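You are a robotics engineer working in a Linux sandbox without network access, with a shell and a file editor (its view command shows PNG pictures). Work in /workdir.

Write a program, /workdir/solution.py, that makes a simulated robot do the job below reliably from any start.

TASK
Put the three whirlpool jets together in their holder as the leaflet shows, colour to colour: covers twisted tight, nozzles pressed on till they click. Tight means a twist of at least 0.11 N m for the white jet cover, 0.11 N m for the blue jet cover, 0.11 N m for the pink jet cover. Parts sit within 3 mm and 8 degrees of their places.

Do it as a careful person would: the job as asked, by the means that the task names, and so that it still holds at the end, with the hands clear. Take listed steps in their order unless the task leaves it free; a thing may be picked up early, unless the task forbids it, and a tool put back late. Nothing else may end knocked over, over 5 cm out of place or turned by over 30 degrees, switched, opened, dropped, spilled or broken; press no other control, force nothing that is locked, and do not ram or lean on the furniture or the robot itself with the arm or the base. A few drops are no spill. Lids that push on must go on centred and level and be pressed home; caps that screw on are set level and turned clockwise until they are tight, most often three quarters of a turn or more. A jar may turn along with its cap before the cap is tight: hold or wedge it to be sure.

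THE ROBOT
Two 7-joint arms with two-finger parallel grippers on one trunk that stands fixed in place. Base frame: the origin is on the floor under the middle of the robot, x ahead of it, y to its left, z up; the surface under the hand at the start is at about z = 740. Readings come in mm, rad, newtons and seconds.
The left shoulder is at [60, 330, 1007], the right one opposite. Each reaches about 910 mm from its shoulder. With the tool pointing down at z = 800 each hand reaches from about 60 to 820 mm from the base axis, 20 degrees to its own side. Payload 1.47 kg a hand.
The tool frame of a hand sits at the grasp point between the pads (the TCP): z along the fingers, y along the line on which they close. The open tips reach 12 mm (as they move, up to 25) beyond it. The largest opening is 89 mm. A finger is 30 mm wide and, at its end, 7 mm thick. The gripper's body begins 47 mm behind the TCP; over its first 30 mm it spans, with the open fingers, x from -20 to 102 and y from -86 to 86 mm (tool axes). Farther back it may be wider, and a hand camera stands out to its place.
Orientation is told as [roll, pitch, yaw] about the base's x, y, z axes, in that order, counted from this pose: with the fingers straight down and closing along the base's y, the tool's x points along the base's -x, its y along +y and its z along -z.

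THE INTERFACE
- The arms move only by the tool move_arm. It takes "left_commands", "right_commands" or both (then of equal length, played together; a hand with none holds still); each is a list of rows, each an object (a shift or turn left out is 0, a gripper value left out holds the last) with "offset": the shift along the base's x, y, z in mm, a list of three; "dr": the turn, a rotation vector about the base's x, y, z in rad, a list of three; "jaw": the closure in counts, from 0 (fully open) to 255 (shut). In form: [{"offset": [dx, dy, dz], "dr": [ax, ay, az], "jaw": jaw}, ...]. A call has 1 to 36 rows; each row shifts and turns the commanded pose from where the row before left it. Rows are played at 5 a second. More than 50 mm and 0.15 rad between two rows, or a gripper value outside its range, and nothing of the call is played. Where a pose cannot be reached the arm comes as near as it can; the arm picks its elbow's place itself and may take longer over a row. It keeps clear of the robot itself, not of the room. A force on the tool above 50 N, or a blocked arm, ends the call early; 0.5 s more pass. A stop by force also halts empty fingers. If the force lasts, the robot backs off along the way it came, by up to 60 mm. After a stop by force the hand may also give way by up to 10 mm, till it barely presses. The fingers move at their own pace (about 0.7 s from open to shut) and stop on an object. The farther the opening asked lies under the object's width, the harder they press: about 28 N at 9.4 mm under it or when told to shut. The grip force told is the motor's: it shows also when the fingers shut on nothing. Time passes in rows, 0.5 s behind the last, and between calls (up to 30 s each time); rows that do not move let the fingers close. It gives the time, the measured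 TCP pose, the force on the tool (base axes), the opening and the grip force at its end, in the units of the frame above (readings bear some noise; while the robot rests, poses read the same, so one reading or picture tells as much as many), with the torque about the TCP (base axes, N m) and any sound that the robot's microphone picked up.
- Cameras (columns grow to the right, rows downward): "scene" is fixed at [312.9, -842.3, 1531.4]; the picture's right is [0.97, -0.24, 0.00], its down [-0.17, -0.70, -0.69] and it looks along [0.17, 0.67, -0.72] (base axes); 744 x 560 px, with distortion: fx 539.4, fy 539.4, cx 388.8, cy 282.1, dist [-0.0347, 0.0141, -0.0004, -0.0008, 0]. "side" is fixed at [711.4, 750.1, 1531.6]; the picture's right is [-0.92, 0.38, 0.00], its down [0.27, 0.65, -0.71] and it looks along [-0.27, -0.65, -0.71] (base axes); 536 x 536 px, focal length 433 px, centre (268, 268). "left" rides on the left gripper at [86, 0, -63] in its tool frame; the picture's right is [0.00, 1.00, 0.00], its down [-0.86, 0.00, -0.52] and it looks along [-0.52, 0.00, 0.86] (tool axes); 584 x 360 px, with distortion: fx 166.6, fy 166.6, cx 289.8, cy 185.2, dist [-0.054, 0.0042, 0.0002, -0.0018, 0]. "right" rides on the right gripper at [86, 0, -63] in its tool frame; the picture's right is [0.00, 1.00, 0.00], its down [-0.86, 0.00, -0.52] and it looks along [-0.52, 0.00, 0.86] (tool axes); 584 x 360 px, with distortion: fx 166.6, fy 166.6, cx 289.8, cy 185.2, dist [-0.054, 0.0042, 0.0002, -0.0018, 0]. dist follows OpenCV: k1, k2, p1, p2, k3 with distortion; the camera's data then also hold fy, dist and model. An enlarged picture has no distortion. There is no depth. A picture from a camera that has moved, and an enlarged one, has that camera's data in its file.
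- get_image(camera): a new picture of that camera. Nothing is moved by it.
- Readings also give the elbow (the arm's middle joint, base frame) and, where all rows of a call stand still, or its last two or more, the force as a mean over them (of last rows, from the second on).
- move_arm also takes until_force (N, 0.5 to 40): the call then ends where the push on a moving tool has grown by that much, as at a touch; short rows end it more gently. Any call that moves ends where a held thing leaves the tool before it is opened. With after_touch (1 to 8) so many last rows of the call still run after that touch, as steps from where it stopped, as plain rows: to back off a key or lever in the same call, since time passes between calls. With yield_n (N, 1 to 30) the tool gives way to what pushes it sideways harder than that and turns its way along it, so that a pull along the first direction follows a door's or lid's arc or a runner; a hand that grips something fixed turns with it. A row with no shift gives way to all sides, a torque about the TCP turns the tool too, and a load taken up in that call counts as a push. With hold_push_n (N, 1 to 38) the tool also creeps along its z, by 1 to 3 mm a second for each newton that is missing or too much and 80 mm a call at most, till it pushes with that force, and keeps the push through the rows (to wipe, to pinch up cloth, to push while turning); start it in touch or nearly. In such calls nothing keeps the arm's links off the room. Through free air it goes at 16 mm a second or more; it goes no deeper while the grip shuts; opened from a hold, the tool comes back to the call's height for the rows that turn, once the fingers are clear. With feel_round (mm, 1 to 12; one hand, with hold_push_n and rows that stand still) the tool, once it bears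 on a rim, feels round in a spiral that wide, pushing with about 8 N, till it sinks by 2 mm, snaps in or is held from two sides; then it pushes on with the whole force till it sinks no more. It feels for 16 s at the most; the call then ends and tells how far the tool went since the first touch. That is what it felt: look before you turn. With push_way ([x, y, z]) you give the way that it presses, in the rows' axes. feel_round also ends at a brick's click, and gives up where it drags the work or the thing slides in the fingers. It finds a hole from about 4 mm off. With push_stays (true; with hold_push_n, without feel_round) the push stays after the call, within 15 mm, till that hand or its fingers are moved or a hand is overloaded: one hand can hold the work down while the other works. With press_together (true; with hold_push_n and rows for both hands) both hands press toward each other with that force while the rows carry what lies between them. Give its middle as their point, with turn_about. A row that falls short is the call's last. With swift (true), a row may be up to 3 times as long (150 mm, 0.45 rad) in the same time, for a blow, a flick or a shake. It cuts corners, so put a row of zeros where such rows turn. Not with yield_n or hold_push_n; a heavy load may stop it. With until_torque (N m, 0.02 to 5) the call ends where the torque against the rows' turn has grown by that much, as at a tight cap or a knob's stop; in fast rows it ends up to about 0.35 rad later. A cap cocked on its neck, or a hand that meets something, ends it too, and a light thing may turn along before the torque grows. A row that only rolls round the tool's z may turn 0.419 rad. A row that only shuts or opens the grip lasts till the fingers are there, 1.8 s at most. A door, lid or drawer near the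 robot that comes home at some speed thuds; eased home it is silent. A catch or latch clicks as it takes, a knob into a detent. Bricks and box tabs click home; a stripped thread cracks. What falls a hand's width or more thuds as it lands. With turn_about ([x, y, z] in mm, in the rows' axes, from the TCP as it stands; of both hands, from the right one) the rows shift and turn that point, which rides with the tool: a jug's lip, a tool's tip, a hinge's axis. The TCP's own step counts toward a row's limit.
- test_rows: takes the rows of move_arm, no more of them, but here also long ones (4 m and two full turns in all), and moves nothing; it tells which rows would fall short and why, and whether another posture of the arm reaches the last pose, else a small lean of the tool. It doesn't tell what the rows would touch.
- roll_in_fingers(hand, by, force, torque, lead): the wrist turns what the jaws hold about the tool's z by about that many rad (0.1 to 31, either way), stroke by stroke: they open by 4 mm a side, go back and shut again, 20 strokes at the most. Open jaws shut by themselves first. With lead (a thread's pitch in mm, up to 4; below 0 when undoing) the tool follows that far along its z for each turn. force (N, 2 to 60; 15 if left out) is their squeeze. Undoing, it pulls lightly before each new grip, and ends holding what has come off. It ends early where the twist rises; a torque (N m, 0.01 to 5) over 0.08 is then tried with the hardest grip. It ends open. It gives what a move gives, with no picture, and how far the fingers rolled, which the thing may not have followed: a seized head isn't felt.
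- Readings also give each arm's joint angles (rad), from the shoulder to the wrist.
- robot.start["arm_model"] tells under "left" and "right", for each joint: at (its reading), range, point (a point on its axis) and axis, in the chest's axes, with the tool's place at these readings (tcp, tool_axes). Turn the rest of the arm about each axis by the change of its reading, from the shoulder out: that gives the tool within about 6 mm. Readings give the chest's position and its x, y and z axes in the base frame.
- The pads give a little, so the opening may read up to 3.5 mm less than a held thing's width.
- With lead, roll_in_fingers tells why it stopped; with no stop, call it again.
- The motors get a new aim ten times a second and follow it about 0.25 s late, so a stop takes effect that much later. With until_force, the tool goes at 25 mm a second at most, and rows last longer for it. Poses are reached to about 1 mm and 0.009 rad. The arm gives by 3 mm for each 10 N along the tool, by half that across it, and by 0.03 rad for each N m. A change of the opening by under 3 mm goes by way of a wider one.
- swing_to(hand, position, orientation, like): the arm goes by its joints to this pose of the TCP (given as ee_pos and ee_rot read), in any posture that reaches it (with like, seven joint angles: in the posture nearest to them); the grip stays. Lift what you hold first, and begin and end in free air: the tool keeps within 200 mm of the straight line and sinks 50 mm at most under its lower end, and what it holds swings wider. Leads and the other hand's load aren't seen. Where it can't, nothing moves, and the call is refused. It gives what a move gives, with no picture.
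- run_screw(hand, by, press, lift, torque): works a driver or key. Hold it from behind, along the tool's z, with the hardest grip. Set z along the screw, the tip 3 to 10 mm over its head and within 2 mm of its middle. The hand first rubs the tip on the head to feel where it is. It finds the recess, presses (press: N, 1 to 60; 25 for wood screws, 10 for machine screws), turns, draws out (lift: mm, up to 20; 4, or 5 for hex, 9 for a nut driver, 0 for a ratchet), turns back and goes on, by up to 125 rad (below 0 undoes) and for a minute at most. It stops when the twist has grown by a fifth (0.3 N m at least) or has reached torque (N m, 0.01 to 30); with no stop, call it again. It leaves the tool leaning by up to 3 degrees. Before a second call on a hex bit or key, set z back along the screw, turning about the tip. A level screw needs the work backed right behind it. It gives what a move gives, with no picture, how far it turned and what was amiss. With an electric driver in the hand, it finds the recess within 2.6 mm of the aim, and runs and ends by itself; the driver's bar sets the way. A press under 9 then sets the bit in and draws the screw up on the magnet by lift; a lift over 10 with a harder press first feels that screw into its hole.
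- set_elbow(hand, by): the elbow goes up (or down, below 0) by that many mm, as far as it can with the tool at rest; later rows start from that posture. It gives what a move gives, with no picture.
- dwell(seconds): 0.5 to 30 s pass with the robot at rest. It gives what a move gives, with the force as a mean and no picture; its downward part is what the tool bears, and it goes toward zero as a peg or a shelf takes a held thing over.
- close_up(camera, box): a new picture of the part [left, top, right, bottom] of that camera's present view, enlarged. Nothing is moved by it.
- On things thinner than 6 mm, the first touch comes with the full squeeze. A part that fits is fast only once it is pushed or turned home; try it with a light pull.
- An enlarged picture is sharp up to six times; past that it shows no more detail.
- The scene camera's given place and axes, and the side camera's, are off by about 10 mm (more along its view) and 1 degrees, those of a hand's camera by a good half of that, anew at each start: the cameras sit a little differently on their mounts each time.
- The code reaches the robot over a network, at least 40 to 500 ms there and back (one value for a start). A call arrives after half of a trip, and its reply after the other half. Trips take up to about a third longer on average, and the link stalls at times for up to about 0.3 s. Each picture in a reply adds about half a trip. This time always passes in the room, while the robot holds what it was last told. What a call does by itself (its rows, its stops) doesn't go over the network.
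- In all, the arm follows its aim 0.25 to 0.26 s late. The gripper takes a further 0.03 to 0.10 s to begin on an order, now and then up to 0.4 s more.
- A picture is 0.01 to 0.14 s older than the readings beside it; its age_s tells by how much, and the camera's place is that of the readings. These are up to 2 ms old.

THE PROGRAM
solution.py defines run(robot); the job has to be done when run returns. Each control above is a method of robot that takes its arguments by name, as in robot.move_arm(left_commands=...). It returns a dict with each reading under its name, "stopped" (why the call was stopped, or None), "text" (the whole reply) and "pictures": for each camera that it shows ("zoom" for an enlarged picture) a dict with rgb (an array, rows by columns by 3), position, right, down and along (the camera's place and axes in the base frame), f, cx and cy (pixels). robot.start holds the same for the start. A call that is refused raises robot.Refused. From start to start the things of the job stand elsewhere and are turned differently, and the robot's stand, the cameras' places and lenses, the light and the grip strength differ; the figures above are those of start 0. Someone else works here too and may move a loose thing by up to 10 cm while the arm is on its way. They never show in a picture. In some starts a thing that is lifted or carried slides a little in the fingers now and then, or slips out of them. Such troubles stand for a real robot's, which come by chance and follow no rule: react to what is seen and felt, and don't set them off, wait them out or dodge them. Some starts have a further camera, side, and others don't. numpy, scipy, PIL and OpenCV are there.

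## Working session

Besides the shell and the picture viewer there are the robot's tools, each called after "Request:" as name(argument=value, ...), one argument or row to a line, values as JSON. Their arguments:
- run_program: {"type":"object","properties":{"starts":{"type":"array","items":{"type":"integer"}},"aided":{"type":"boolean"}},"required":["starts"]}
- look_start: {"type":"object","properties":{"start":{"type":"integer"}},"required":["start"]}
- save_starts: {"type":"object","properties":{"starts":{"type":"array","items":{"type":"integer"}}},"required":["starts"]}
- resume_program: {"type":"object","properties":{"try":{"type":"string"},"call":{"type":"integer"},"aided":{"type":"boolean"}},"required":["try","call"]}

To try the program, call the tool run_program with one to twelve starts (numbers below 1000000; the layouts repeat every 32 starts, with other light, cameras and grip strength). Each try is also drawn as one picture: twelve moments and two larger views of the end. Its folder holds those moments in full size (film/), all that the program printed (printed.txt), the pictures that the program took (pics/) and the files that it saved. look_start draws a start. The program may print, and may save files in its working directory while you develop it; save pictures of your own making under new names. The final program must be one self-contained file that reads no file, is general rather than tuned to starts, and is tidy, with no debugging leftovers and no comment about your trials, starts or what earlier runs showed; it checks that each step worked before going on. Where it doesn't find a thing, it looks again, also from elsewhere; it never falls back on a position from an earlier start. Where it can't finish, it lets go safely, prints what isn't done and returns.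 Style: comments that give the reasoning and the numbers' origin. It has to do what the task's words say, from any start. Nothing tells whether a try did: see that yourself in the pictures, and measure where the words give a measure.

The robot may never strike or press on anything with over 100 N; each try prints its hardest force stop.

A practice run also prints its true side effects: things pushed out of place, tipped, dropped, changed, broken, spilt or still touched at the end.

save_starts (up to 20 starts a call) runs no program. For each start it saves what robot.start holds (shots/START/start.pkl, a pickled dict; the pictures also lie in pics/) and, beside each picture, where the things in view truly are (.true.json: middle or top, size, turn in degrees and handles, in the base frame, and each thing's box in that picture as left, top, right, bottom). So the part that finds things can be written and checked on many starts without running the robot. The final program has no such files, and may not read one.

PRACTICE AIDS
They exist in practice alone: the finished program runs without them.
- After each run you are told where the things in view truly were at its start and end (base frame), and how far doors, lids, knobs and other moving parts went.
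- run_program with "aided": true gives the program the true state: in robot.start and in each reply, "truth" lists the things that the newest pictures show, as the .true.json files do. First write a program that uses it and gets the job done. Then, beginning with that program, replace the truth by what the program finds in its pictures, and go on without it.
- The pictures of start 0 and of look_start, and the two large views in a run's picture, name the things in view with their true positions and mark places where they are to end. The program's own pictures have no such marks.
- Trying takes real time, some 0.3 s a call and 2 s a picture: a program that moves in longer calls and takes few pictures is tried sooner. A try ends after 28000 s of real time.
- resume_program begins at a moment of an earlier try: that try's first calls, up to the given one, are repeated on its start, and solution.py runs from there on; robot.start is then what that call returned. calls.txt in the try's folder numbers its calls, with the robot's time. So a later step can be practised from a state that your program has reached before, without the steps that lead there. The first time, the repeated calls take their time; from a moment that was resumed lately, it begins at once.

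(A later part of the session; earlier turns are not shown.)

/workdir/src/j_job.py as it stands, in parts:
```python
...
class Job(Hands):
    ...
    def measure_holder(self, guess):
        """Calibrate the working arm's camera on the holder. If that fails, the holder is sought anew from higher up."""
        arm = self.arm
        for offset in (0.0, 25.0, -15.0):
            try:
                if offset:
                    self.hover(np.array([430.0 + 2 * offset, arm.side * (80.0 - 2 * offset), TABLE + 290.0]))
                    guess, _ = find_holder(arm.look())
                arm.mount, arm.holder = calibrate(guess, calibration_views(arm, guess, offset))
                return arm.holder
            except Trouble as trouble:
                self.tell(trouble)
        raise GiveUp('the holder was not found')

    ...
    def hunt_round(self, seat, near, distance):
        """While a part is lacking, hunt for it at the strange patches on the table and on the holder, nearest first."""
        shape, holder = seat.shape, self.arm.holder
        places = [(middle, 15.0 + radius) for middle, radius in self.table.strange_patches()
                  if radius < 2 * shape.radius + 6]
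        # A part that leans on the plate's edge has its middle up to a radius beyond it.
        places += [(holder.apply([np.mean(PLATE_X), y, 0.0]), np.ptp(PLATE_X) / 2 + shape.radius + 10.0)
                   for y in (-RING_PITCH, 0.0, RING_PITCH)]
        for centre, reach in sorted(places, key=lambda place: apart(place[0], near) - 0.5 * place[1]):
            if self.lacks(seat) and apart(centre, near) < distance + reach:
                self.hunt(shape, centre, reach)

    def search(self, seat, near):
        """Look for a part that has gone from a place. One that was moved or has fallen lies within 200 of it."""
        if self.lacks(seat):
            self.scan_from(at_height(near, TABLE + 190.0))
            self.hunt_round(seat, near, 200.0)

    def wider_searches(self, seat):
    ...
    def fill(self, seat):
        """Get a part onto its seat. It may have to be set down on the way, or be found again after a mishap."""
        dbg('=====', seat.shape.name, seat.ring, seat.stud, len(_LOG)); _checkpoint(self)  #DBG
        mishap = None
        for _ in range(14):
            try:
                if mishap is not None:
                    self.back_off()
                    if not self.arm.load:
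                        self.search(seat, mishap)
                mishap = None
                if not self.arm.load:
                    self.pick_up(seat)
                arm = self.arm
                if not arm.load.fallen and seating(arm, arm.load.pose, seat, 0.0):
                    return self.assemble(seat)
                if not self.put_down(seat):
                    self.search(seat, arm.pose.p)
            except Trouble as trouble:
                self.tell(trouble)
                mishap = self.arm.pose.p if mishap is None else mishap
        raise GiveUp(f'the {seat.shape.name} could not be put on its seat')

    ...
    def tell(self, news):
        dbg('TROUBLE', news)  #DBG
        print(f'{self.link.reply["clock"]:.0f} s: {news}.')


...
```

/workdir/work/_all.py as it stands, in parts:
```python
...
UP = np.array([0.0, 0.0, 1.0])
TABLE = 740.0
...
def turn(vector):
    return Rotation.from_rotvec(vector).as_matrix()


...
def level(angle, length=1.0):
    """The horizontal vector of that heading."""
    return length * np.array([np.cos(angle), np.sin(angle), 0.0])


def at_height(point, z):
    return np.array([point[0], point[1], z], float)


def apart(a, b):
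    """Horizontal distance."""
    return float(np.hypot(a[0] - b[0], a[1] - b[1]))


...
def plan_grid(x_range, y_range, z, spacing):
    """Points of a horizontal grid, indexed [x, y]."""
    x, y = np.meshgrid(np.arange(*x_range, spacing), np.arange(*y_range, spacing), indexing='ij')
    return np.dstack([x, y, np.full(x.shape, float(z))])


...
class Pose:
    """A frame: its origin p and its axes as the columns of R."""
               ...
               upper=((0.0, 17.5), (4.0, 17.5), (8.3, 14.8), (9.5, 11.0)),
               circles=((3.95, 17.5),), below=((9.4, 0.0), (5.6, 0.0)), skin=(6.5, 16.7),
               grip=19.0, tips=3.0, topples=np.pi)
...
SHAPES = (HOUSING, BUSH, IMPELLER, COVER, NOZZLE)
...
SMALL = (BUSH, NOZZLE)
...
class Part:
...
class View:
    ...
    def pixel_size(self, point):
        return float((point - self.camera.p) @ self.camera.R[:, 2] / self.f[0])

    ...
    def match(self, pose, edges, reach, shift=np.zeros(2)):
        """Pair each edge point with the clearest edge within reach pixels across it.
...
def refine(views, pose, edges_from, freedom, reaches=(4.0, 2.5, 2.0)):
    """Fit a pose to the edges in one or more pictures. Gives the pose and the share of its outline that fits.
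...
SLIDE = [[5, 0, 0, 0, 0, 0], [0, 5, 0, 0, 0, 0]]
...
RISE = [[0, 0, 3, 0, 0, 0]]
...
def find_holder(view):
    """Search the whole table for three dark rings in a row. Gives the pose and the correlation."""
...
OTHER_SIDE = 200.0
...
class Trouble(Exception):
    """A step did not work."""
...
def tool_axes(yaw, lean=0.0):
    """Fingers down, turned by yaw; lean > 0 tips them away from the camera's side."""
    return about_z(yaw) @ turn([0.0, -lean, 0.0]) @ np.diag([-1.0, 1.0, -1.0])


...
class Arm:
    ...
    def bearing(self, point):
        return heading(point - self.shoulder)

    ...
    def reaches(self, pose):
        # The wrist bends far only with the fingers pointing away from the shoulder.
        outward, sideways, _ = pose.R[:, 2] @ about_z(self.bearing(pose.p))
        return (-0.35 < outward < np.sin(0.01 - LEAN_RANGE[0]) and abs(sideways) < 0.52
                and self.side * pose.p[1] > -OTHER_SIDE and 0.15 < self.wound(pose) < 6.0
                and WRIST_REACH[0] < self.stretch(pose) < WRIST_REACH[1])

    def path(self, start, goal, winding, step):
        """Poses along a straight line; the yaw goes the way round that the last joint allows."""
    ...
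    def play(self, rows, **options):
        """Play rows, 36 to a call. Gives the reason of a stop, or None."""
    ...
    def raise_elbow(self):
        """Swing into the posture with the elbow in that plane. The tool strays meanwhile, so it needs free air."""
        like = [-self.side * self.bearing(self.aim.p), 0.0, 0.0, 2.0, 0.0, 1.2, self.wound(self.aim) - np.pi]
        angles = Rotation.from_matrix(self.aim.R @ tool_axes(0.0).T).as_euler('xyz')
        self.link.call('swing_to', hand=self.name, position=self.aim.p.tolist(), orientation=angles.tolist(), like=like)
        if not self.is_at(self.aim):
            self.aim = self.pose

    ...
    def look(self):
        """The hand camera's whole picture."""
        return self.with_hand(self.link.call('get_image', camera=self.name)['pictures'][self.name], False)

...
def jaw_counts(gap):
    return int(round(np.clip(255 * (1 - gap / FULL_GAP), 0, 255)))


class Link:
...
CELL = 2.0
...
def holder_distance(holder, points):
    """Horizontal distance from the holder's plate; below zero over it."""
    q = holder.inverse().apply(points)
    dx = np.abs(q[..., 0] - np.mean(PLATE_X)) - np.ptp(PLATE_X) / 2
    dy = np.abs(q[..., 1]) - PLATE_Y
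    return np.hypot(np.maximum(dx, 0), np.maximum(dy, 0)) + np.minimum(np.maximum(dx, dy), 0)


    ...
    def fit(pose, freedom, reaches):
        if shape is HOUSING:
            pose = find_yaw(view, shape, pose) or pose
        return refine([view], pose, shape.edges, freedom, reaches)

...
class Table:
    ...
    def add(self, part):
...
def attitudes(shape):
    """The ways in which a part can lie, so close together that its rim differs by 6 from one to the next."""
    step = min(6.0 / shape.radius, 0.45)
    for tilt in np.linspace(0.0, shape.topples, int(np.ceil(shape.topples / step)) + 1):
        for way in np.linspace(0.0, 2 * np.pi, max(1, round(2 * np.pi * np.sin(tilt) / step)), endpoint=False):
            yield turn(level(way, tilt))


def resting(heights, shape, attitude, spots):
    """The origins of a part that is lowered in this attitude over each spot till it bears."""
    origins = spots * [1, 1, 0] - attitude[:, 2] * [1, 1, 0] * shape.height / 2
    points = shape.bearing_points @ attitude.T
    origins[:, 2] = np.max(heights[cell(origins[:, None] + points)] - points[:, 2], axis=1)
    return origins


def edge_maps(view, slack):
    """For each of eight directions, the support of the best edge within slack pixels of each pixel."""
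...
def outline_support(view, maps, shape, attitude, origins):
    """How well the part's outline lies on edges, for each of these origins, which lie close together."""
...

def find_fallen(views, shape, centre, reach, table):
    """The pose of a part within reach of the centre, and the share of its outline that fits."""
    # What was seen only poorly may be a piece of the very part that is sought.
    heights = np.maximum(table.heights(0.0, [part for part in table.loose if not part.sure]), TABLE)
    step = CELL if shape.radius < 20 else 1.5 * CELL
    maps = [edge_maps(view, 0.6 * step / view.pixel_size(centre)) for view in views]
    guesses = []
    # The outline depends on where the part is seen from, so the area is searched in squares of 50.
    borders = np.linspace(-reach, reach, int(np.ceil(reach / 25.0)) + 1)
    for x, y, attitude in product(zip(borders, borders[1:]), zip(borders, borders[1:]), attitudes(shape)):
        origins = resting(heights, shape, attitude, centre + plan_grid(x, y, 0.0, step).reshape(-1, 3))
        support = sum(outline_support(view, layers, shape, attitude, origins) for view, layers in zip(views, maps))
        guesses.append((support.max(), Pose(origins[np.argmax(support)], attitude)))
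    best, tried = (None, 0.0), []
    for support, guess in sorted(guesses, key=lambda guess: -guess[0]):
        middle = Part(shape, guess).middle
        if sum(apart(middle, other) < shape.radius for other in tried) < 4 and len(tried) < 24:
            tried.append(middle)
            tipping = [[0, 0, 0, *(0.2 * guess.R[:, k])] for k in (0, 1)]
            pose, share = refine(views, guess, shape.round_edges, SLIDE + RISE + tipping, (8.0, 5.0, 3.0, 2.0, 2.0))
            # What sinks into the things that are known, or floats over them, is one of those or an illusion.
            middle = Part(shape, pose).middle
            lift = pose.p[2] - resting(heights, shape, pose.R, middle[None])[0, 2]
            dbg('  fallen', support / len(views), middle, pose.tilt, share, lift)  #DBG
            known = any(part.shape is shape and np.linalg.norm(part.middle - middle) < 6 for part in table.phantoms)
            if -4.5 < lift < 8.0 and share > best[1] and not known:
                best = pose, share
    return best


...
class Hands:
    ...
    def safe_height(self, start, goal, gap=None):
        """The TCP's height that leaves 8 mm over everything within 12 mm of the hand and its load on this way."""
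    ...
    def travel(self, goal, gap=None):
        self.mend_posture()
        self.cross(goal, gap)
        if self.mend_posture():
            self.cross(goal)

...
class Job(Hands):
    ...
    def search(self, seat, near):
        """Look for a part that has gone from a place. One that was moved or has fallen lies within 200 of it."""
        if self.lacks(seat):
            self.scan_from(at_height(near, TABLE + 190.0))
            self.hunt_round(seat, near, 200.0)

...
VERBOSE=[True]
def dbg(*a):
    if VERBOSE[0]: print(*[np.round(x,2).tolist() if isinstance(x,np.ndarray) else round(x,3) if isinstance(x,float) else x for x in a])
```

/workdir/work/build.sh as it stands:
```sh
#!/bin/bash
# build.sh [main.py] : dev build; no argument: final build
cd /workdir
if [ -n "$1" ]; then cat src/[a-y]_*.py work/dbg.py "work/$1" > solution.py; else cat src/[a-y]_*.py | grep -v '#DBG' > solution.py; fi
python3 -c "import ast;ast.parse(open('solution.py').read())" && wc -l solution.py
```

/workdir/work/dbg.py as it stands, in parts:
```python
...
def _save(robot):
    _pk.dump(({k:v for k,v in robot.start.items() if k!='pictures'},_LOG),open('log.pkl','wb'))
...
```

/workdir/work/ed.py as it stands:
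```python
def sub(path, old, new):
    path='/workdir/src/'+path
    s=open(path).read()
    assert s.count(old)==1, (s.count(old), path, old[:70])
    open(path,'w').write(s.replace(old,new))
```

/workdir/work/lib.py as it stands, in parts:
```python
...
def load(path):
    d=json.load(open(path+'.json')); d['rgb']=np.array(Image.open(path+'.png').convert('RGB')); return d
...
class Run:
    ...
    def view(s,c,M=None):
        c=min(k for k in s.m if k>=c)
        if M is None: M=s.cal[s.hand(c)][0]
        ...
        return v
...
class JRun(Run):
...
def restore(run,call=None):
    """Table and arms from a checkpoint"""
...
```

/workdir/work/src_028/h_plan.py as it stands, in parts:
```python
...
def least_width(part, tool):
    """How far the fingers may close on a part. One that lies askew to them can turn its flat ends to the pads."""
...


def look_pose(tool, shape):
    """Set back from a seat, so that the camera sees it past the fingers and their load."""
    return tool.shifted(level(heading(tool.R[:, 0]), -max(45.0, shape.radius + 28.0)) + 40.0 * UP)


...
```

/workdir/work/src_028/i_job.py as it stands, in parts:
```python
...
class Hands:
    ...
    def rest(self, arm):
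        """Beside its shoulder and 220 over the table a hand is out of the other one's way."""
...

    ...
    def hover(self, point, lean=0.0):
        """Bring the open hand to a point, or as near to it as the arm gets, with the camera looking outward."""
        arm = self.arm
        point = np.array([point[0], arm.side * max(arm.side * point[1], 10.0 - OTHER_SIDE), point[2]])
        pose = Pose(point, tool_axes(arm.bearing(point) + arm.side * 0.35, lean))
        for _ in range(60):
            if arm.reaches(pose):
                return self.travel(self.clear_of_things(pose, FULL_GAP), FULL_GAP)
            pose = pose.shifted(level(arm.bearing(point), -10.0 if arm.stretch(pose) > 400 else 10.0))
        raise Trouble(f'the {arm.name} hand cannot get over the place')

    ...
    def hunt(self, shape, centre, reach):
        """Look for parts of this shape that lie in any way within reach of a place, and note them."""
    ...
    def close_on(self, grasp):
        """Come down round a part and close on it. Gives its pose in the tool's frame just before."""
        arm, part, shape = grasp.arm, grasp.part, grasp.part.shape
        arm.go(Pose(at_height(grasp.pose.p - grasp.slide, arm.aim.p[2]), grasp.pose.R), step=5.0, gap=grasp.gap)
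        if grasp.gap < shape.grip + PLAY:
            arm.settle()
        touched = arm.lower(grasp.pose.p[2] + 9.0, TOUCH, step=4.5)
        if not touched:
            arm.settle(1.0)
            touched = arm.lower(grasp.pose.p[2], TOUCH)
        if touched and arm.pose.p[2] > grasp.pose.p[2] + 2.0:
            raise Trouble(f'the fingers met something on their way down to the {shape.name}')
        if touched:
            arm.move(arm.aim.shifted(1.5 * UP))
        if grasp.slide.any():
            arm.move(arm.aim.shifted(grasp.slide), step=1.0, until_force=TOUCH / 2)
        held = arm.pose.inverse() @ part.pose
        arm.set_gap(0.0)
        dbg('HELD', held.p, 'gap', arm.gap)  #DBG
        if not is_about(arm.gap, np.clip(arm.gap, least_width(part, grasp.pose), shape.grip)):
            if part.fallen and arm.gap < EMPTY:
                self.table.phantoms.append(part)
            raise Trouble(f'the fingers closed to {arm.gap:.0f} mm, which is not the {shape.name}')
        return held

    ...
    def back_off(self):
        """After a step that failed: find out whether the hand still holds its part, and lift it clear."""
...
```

View /workdir/work/a.png

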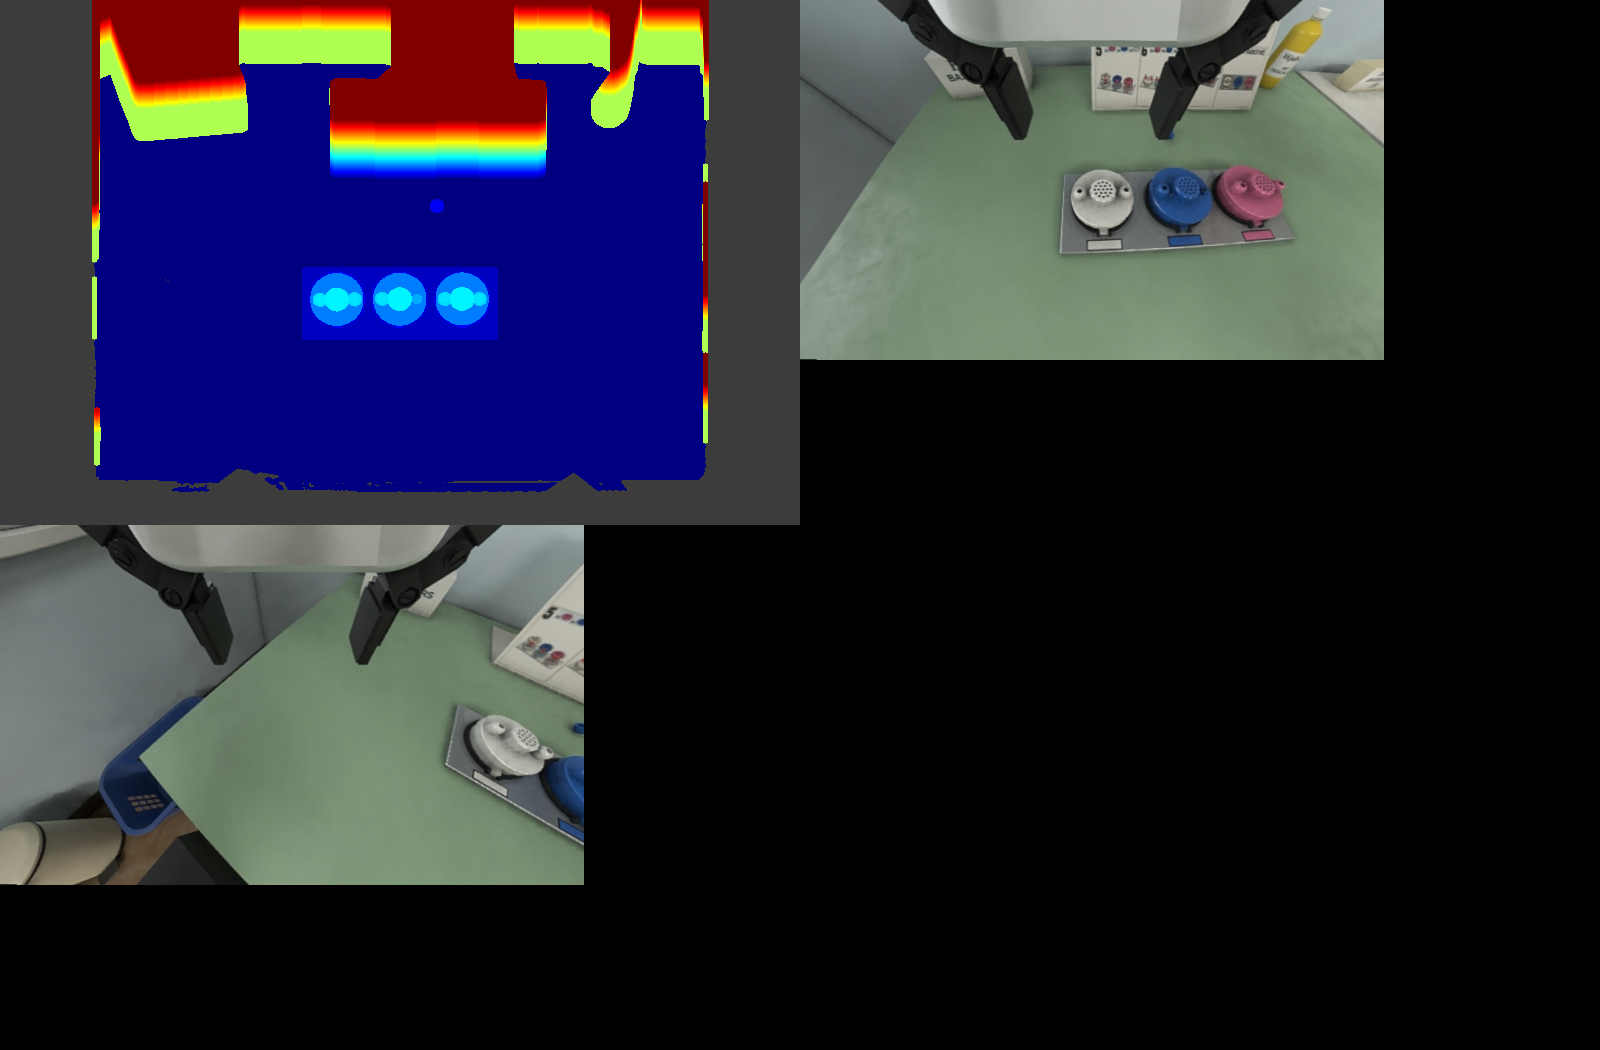

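```bash
cd /workdir/work; cp _all.py _old.py; python3 - <<'E'
from ed import sub
s=open('../src/g_parts_fallen.py').read()
a=s.index("def find_fallen"); 
new='''def fit_fallen(views, shape, guess, heights, phantoms):
    """Fit a part from a guess. Gives the pose and the share that fits, which is zero where it can't lie so."""
    tipping = [[0, 0, 0, *(0.2 * guess.R[:, k])] for k in (0, 1)]
    pose, share = refine(views, guess, shape.round_edges, SLIDE + RISE + tipping, (8.0, 5.0, 3.0, 2.0, 2.0))
    # What sinks into the things that are known, or floats over them, is one of those or an illusion.
    middle = Part(shape, pose).middle
    lift = pose.p[2] - resting(heights, shape, pose.R, middle[None])[0, 2]
    dbg('  fallen', middle, pose.tilt, share, lift)  #DBG
    is_phantom = any(part.shape is shape and np.linalg.norm(part.middle - middle) < 6 for part in phantoms)
    return pose, share if -4.5 < lift < 8.0 and not is_phantom else 0.0


def find_fallen(views, shape, centre, reach, table):
    """The pose of a part within reach of the centre, and the share of its outline that fits."""
    # What was seen only poorly may be a piece of the very part that is sought.
    heights = np.maximum(table.heights(0.0, [part for part in table.loose if not part.sure]), TABLE)
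    step = CELL if shape.radius < 20 else 1.5 * CELL
    maps = [edge_maps(view, 0.6 * step / view.pixel_size(centre)) for view in views]
    guesses = []
    # The outline depends on where the part is seen from, so the area is searched in squares of 50.
    borders = np.linspace(-reach, reach, int(np.ceil(reach / 25.0)) + 1)
    for x, y, attitude in product(zip(borders, borders[1:]), zip(borders, borders[1:]), attitudes(shape)):
        origins = resting(heights, shape, attitude, centre + plan_grid(x, y, 0.0, step).reshape(-1, 3))
        support = sum(outline_support(view, layers, shape, attitude, origins) for view, layers in zip(views, maps))
        guesses.append((support.max(), Pose(origins[np.argmax(support)], attitude)))
    fits, tried = [], []
    for _, guess in sorted(guesses, key=lambda guess: -guess[0]):
        middle = Part(shape, guess).middle
        if sum(apart(middle, other) < shape.radius for other in tried) < 4 and len(tried) < 24:
            tried.append(middle)
            fits.append(fit_fallen(views, shape, guess, heights, table.phantoms))
    # An outline can catch on a wrong edge of the right part, so the best fit is tried again, tipped each way.
    best = Part(shape, max(fits, key=lambda fit: fit[1])[0])
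    for way in np.arange(6) * np.pi / 3:
        attitude = best.pose.R @ turn(level(way, 3.0 / shape.radius))
        guess = Pose(best.middle - attitude[:, 2] * shape.height / 2, attitude)
        fits.append(fit_fallen(views, shape, guess, heights, table.phantoms))
    return max(fits, key=lambda fit: fit[1])


'''
open('../src/g_parts_fallen.py','w').write(s[:a]+new)
sub('b_shapes.py',"below=((9.4, 0.0), (5.6, 0.0))","below=((5.6, 0.7),)")
E
grep -c "^HUNT" ../runs/02[0-8]*/debug.txt | grep -v ":0"
cat > t45.py <<'E'
# replay hunts with the old and the new finder
import sys; sys.path.insert(0,'/workdir/work')
from lib import *
import _old, re
VERBOSE[0]=False; _old.VERBOSE[0]=False
jobs=[]
for f in sorted(glob.glob('/workdir/runs/02[0-9]*/debug.txt')):
    run=f.split('/')[-2]; last=[]; cp=None; grasp=None; seen=set()
    if not os.path.exists('/workdir/runs/%s/log.pkl'%run): continue
    for l in open(f):
        if ' pic ' in l: last=(last+[int(l.split()[0][1:])])[-3:]
        if l.startswith('====='): cp=int(l.split()[-1]); gs=[]
        if l.startswith('GRASP'): gs.append(eval(re.search(r'\[.*?\]',l).group()))
        if l.startswith('HUNT') and last[0] not in seen and l.split()[1] in sys.argv[1:]:
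            seen.add(last[0]); m=re.match(r'HUNT (\w+) (\[.*\]) (\S+) (\S+)',l)
            jobs.append((run,cp,list(gs),last,m[1],eval(m[2]),float(m[3]),float(m[4])))
def one(j):
    run,cp,gs,calls,name,c,reach,sh=j
    R=JRun(run); T,link=restore(run,cp); shape=[s for s in SHAPES if s.name==name][0]
    T.loose=[p for p in T.loose if not(p.shape is shape and any(apart(p.pose.p,g)<10 for g in gs))]
    V=[R.view(k) for k in calls]; p,s=find_fallen(V,shape,np.array(c),reach,T)
    return '%s %d %s reach %.0f old %.2f new %.2f at %s tilt %.2f'%(run,calls[0],name,reach,sh,s,Part(shape,p).middle.round(),p.tilt)
from multiprocessing import Pool
print(len(jobs))
with Pool(2) as p:
    for r in p.imap(one,jobs): print(r,flush=True)
E
timeout 570 python3 t45.py nozzle
```

```text
../runs/020_start64/debug.txt:81
../runs/020_start66/debug.txt:43
../runs/020_start73/debug.txt:69
../runs/020_start77/debug.txt:31
../runs/021_start64/debug.txt:20
../runs/021_start66/debug.txt:21
../runs/021_start73/debug.txt:12
../runs/022_start67/debug.txt:2
../runs/022_start70/debug.txt:2
../runs/028_start98/debug.txt:2
../runs/028_start99/debug.txt:17
44
020_start77 716 nozzle reach 88 old 0.48 new 0.53 at [595. -47. 810.] tilt 1.36
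020_start77 722 nozzle reach 88 old 0.57 new 0.54 at [533.  59. 753.] tilt 1.43
020_start77 728 nozzle reach 88 old 0.51 new 0.54 at [ 531. -159.  751.] tilt 1.50
020_start77 758 nozzle reach 26 old 0.67 new 0.68 at [376.  37. 750.] tilt 1.57
020_start77 836 nozzle reach 88 old 0.88 new 0.88 at [597.   9. 756.] tilt 0.01
020_start77 851 nozzle reach 88 old 0.94 new 0.94 at [550.   9. 756.] tilt 0.01
020_start77 916 nozzle reach 88 old 0.84 new 0.84 at [ 603. -114.  756.] tilt 0.01
020_start77 931 nozzle reach 88 old 0.95 new 0.95 at [ 648. -113.  756.] tilt 0.01
020_start77 990 nozzle reach 88 old 0.69 new 0.69 at [576.   7. 756.] tilt 1.53
020_start77 1009 nozzle reach 88 old 0.94 new 0.94 at [550.   5. 757.] tilt 1.58
021_start64 712 nozzle reach 88 old 0.50 new 0.51 at [544. -53. 808.] tilt 1.99
021_start64 719 nozzle reach 88 old 0.61 new 0.63 at [ 561. -115.  759.] tilt 1.99
021_start64 725 nozzle reach 21 old 0.33 new 0.33 at [ 621. -196.  749.] tilt 1.54
021_start64 731 nozzle reach 88 old 0.51 new 0.50 at [546.  78. 808.] tilt 0.48
021_start64 772 nozzle reach 88 old 0.50 new 0.58 at [543. -45. 803.] tilt 1.79
021_start64 778 nozzle reach 88 old 0.57 new 0.57 at [482.  90. 751.] tilt 1.59
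021_start64 785 nozzle reach 88 old 0.60 new 0.61 at [ 562. -114.  759.] tilt 1.11
021_start64 792 nozzle reach 21 old 0.36 new 0.38 at [172.  38. 747.] tilt 2.15
021_start64 802 nozzle reach 21 old 0.35 new 0.35 at [ 174. -436.  752.] tilt 1.16
021_start64 814 nozzle reach 21 old 0.47 new 0.47 at [173. 374. 746.] tilt 1.71
021_start64 820 nozzle reach 22 old 0.43 new 0.47 at [175. 449. 748.] tilt 1.93
021_start64 842 nozzle reach 88 old 0.82 new 0.91 at [ 601. -114.  756.] tilt 1.57
021_start64 864 nozzle reach 27 old 0.69 new 0.87 at [679. -98. 749.] tilt 1.55
021_start73 572 nozzle reach 88 old 0.69 new 0.69 at [549.  62. 758.] tilt 0.03
021_start73 596 nozzle reach 88 old 0.72 new 0.72 at [500.  61. 757.] tilt 0.04
021_start73 748 nozzle reach 88 old 0.92 new 0.92 at [536.  67. 756.] tilt 0.00
021_start73 772 nozzle reach 88 old 0.72 new 0.73 at [502.  65. 757.] tilt 0.03
022_start67 521 nozzle reach 27 old 0.83 new 0.99 at [ 694. -165.  748.] tilt 1.55
028_start99 637 nozzle reach 28 old 0.71 new 0.73 at [706. -39. 749.] tilt 2.36
028_start99 659 nozzle reach 28 old 0.57 new 0.75 at [703. -35. 748.] tilt 2.40
028_start99 668 nozzle reach 88 old 0.54 new 0.48 at [545.  10. 806.] tilt 1.83
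028_start99 677 nozzle reach 88 old 0.50 new 0.50 at [ 546. -122.  810.] tilt 1.34
028_start99 687 nozzle reach 88 old 0.51 new 0.51 at [539. 119. 807.] tilt 1.77
028_start99 696 nozzle reach 26 old 0.36 new 0.38 at [799. 116. 756.] tilt 1.51
028_start99 754 nozzle reach 88 old 0.46 new 0.50 at [542.  -2. 808.] tilt 2.07
028_start99 763 nozzle reach 88 old 0.47 new 0.52 at [ 545. -121.  810.] tilt 1.34
028_start99 773 nozzle reach 88 old 0.47 new 0.48 at [539. 129. 809.] tilt 1.42
028_start99 782 nozzle reach 28 old 0.58 new 0.85 at [702. -35. 750.] tilt 2.42
028_start99 791 nozzle reach 26 old 0.33 new 0.36 at [816. 102. 784.] tilt 0.13
028_start99 800 nozzle reach 22 old 0.41 new 0.43 at [173. -36. 744.] tilt 2.04
028_start99 809 nozzle reach 23 old 0.43 new 0.43 at [171. -18. 745.] tilt 1.73
028_start99 818 nozzle reach 22 old 0.44 new 0.44 at [172.  54. 747.] tilt 1.36
028_start99 827 nozzle reach 23 old 0.38 new 0.38 at [170. 123. 747.] tilt 1.07
028_start99 836 nozzle reach 21 old 0.36 new 0.36 at [172. 151. 744.] tilt 1.65
```

```bash
cd /workdir/work; python3 - <<'E'
from ed import sub
sub('h_plan.py','''def look_pose(tool, shape):''','''def greatest_width(part):
    """How wide a part may be between the pads. A small one that has fallen may be caught across its corners."""
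    shape = part.shape
    return np.hypot(shape.grip, shape.profile[1][1]) if part.fallen and shape in SMALL else shape.grip


def look_pose(tool, shape):''')
sub('i_job.py',"least_width(part, grasp.pose), shape.grip)):","least_width(part, grasp.pose), greatest_width(part))):")
sub('i_job.py','''        point = np.array([point[0], arm.side * max(arm.side * point[1], 10.0 - OTHER_SIDE), point[2]])
''','''        # Nearer than about 200, the arm meets the robot's own body; the camera sees that far back anyway.
        point = np.array([max(point[0], 260.0), arm.side * max(arm.side * point[1], 10.0 - OTHER_SIDE), point[2]])
''')
sub('j_job.py','''                self.hunt(shape, centre, reach)

''','''                try:
                    self.hunt(shape, centre, reach)
                except Trouble as trouble:
                    # One place that the hand can't get over must not end the search.
                    self.tell(trouble)
                    self.rest(self.arm)

''')
sub('j_job.py','''        mishap = None
        for _ in range(14):
            try:
                if mishap is not None:
                    self.back_off()
                    if not self.arm.load:
                        self.search(seat, mishap)
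                mishap = None
''','''        mishap = None
        for _ in range(14):
            try:
                if mishap is not None:
                    self.back_off()
                    place, mishap = mishap, None
                    if not self.arm.load:
                        self.search(seat, place)
''')
E
python3 - <<'E'
import pickle,glob
for run in ('028_start98','028_start97','028_start99','028_start100'):
    s,log=pickle.load(open('/workdir/runs/%s/log.pkl'%run,'rb'))
    print(run,[round(x,2) for x in s['left_joint angles']],[round(x,2) for x in s['right_joint angles']],[j['range'] for j in s['arm_model']['left']['joints']][:3] if 'joints' in s['arm_model']['left'] else s['arm_model']['left']['range'][:3])
    for i,l in enumerate(log[:14]):
        if 'left_commands' in l[1]: print('   ',i+1,l[2]['left_ee_pos'],l[2]['left_joint angles'])
E
```

```text
028_start98 [1.72, -0.4, -1.29, 2.06, -0.41, 1.22, -2.55] [1.45, -0.33, -0.87, 2.04, -0.26, 1.33, -2.47] [[-3.05433, 3.05433], [-2.02458, 2.05949], [-3.05433, 3.05433]]
    4 [571.9, 11.5, 960.9] [2.979, -0.705, -2.089, 1.414, -0.611, 1.367, -2.342]
    7 [571.9, 101.7, 869.8] [2.7, -0.682, -2.082, 1.768, -0.665, 1.098, -2.4]
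    10 [572.7, -58.7, 870.0] [3.058, -1.318, -1.593, 1.269, -1.323, 1.621, -2.058]
    11 [572.7, -58.6, 870.2] [3.058, -1.316, -1.593, 1.269, -1.323, 1.62, -2.058]
    12 [449.7, 281.1, 979.9] [1.813, -1.248, -1.084, 2.173, -1.018, 1.758, -1.208]
    14 [480.0, 29.4, 1030.0] [0.583, 0.131, 0.042, 1.7, -0.007, 1.314, -2.786]
028_start97 [0.7, -0.17, -0.22, 2.12, -0.04, 1.18, -2.65] [1.29, -0.77, -0.7, 2.14, -0.47, 1.63, -2.43] [[-3.05433, 3.05433], [-2.02458, 2.05949], [-3.05433, 3.05433]]
    4 [574.6, 25.9, 960.2] [0.672, 0.445, -0.175, 1.475, 0.077, 1.223, -2.738]
    7 [573.8, 113.4, 872.8] [0.565, 0.389, -0.187, 1.819, 0.086, 0.937, -2.883]
    10 [575.2, -66.9, 870.8] [0.761, 0.717, -0.152, 1.304, 0.106, 1.126, -2.625]
    13 [566.3, 28.2, 850.9] [0.667, 0.524, -0.155, 1.677, 0.096, 0.951, -2.751]
028_start99 [0.87, -0.19, -0.36, 1.97, -0.07, 1.35, -2.62] [1.32, -0.26, -1.1, 2.03, -0.25, 1.24, -2.83] [[-3.05433, 3.05433], [-2.02458, 2.05949], [-3.05433, 3.05433]]
    5 [534.4, 70.5, 961.4] [0.824, 0.257, -0.363, 1.754, 0.099, 1.15, -2.759]
    8 [534.9, 162.0, 871.5] [0.707, 0.243, -0.386, 2.047, 0.119, 0.873, -2.937]
    11 [534.3, -17.6, 871.3] [0.869, 0.504, -0.284, 1.663, 0.162, 1.0, -2.663]
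    14 [526.5, 77.1, 850.7] [0.817, 0.358, -0.346, 1.953, 0.159, 0.857, -2.806]
028_start100 [1.43, -0.81, -0.79, 2.16, -0.54, 1.62, -2.34] [0.53, -0.08, 0.0, 1.89, 0.0, 1.33, -2.61] [[-3.05433, 3.05433], [-2.02458, 2.05949], [-3.05433, 3.05433]]
    2 [533.2, 57.4, 961.2] [2.704, -0.538, -1.951, 1.707, -0.518, 1.258, -2.337]
    5 [530.8, 149.1, 870.9] [2.44, -0.534, -1.955, 2.016, -0.593, 0.998, -2.424]
    8 [533.6, -32.3, 869.7] [3.028, -0.81, -2.094, 1.581, -0.738, 1.192, -2.122]
    11 [523.3, 63.9, 848.9] [2.698, -0.689, -2.012, 1.897, -0.728, 1.04, -2.206]
    14 [524.1, 65.0, 850.4] [2.805, -0.571, -2.169, 1.909, -0.567, 0.969, -1.061]
```

```bash
cd /workdir/work; python3 - <<'E'
from ed import sub
sub('j_job.py','''                    guess, _ = find_holder(arm.look())
''','''                    guess, _ = find_holder(arm.look())
                else:
                    # The arm may start with its elbow far out. Up here there is free air to swing it in.
                    arm.raise_elbow()
''')
E
timeout 560 python3 t45.py bush impeller cover housing > t45.out; awk '{o=$7;n=$9; if (n-o>0.06 || o-n>0.04 || (o<0.66 && n>=0.66) ) print}' t45.out; wc -l t45.out; cat m8.py m10.py
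```

```text
020_start64 373 bush reach 86 old 0.63 new 0.69 at [578.  60. 754.] tilt 0.14
020_start64 474 bush reach 21 old 0.46 new 0.53 at [180. 381. 745.] tilt 1.74
020_start64 967 cover reach 21 old 0.19 new 0.26 at [ 158. -466.  781.] tilt 0.88
020_start64 1031 cover reach 126 old 0.42 new 0.50 at [ 537. -162.  788.] tilt 0.05
020_start64 1092 cover reach 21 old 0.00 new 0.14 at [195. -67. 779.] tilt 0.70
020_start64 1117 cover reach 23 old 0.11 new 0.17 at [ 157. -105.  785.] tilt 0.93
020_start64 1199 cover reach 55 old 0.46 new 0.41 at [ 904. -422.  838.] tilt 0.21
020_start66 456 impeller reach 104 old 0.46 new 0.42 at [ 582. -129.  801.] tilt 1.02
020_start66 582 impeller reach 104 old 0.75 new 0.83 at [ 506. -114.  757.] tilt 0.21
020_start66 610 impeller reach 33 old 0.40 new 0.65 at [ 506. -112.  756.] tilt 0.20
020_start66 619 impeller reach 21 old 0.36 new 0.65 at [ 506. -112.  756.] tilt 0.19
020_start66 669 impeller reach 104 old 0.51 new 0.87 at [ 506. -114.  758.] tilt 0.22
020_start66 688 impeller reach 21 old 0.35 new 0.69 at [ 506. -112.  756.] tilt 0.19
020_start66 694 impeller reach 33 old 0.39 new 0.72 at [ 506. -112.  756.] tilt 0.20
020_start66 703 impeller reach 28 old 0.22 new 0.32 at [201.  30. 769.] tilt 1.33
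020_start66 713 impeller reach 29 old 0.28 new 0.42 at [217.  95. 764.] tilt 1.13
98 t45.out
# drops chosen parts over the holder, then lets the normal recovery work
_approach=Job.approach; _DROPPED=set(); _RNG=[]
def _dropping(self,seat):
    arm=self.arm
    if not _RNG:
        st=self.link.robot.start; _RNG.append(np.random.default_rng(int(abs(st['left_ee_pos'][0]*10)+abs(st['right_ee_pos'][1]*10))+_SEED))
    rng=_RNG[0]
    if seat not in _DROPPED:
        _DROPPED.add(seat)
        if rng.random()<_P[seat.shape.name]:
            for _ in range(200):
                spot=arm.holder.apply([rng.uniform(-85,70),rng.uniform(-200,200),0])
                if arm.side*spot[1]>-120: break
            a=rng.uniform(0,7); R=tool_axes(arm.bearing(spot)+arm.side*np.clip(arm.winding,.8,5.4))
            A=Pose(at_height(spot-level(a,60),TABLE),R); B=Pose(at_height(spot+level(a,40),TABLE),R); z=self.safe_height(A,B)
            self.travel(Pose(at_height(A.p,z),R))
            rows=[{'offset':level(a,25).tolist()} for _ in range(4)]; rows[2]['jaw']=jaw_counts(arm.gap+14)
            arm.play(rows); arm.aim=arm.pose
            dbg('DROP',seat.shape.name,spot); print('test drop',seat.shape.name,spot.round())
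            raise Trouble('test drop')
    return _approach(self,seat)
Job.approach=_dropping
_SEED=0; _P=dict(housing=.25,bush=.35,impeller=.35,cover=.35,nozzle=.5)
_run=run
def run(robot):
    try: _run(robot)
    finally: _save(robot)
# drops small parts into the hard spots, and injects errors for the fallback paths
_approach=Job.approach; _DONE=set(); _RNG=[]
def _rng(self):
    if not _RNG:
        st=self.link.robot.start; _RNG.append(np.random.default_rng(int(abs(st['left_ee_pos'][0]*10)+abs(st['right_ee_pos'][1]*10))+_SEED))
    return _RNG[0]
def _dropping(self,seat):
    arm=self.arm; rng=_rng(self); n=seat.shape.name
    if seat not in _DONE:
        _DONE.add(seat)
        if rng.random()<_P[n]:
            for _ in range(200):
                if n=='bush' and rng.random()<.75: q=np.array([0,125.*rng.integers(-1,2),0])+level(rng.uniform(0,7),rng.uniform(24,33))
                elif n in('bush','nozzle'): q=np.array([rng.uniform(-14,14),62.5*rng.choice([-1,1])+rng.uniform(-3,3),0])
                else: q=np.array([rng.uniform(-60,60),rng.uniform(-150,150),0])
                spot=arm.holder.apply(q)
                if arm.side*spot[1]>-120: break
            R=tool_axes(arm.bearing(spot)+arm.side*np.clip(arm.winding,.8,5.4))
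            A=Pose(at_height(spot-R@arm.load.pose.p,TABLE),R); z=self.safe_height(A,A)
            self.travel(Pose(at_height(A.p,z),R)); arm.settle()
            if n in('bush','nozzle'): arm.lower(z-8,5.)
            arm.set_gap(arm.gap+6)
            dbg('DROP',n,q); print('test drop',n,q.round())
            raise Trouble('test drop')
    goal=_approach(self,seat)
    if ('off',seat) not in _DONE:
        _DONE.add(('off',seat))
        if rng.random()<_OFF:
            d=level(rng.uniform(0,7),rng.uniform(2,3)); dbg('OFFSET',n,d); print('test offset',n,d.round(1)); return goal.shifted(d)
    return goal
Job.approach=_dropping
_twist=Job.twist
def _short(self,goal):
    if 'twist' in _DONE or _rng(self).random()>.6: return _twist(self,goal)
    _DONE.add('twist'); play=self.arm.play; print('test short twist')
    self.arm.play=lambda rows,**o: None if len(rows)==34 else play(rows,**o)
    try: return _twist(self,goal)
    finally: del self.arm.play
Job.twist=_short
_cal=calibrate
def calibrate(h,p):
    r=_cal(h,p)
    if 'cal' not in _DONE and int(r[1].p[0]*10)%2: _DONE.add('cal'); raise Trouble('test calibration failure')
    return r
_SEED=0; _OFF=.2; _P=dict(housing=0,bush=.2,impeller=.5,cover=.25,nozzle=.1)
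_run=run
def run(robot):
    try: _run(robot)
    finally: _save(robot)
```

```bash
cd /workdir/work; cat > m14.py <<'E'
# drops small parts on the open table from a tilted, moving hand
_approach=Job.approach; _DROPPED=set(); _RNG=[]
def _dropping(self,seat):
    arm=self.arm
    if not _RNG:
        st=self.link.robot.start; _RNG.append(np.random.default_rng(int(abs(st['left_ee_pos'][0]*10)+abs(st['right_ee_pos'][1]*10))+_SEED))
    rng=_RNG[0]
    if seat not in _DROPPED:
        _DROPPED.add(seat)
        if rng.random()<_P[seat.shape.name]:
            for _ in range(500):
                spot=np.array([rng.uniform(380,760),arm.side*rng.uniform(-80,400),TABLE])
                R=tool_axes(arm.bearing(spot)+arm.side*np.clip(arm.winding,.8,5.4),rng.choice([-.3,.3,0]))
                if holder_distance(arm.holder,spot)>45 and arm.reaches(Pose(spot+60*UP,R)) and arm.reaches(Pose(spot+[60,0,60],R)): break
            a=rng.uniform(0,7)
            A=Pose(at_height(spot-level(a,60),TABLE),R); B=Pose(at_height(spot+level(a,40),TABLE),R); z=max(self.safe_height(A,B),TABLE+rng.uniform(45,85))
            self.travel(Pose(at_height(A.p,z),R))
            rows=[{'offset':level(a,25).tolist()} for _ in range(4)]; rows[1]['jaw']=jaw_counts(arm.gap+14)
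            arm.play(rows); arm.aim=arm.pose
            dbg('DROP',seat.shape.name,spot); print('test drop',seat.shape.name,spot.round())
            raise Trouble('test drop')
    return _approach(self,seat)
Job.approach=_dropping
_SEED=0; _P=dict(housing=0,bush=.35,impeller=.2,cover=0,nozzle=.9)
_run=run
def run(robot):
    try: _run(robot)
    finally: _save(robot)
E
bash build.sh m14.py; cp -r ../src src_029
```

```text
2254 solution.py
```

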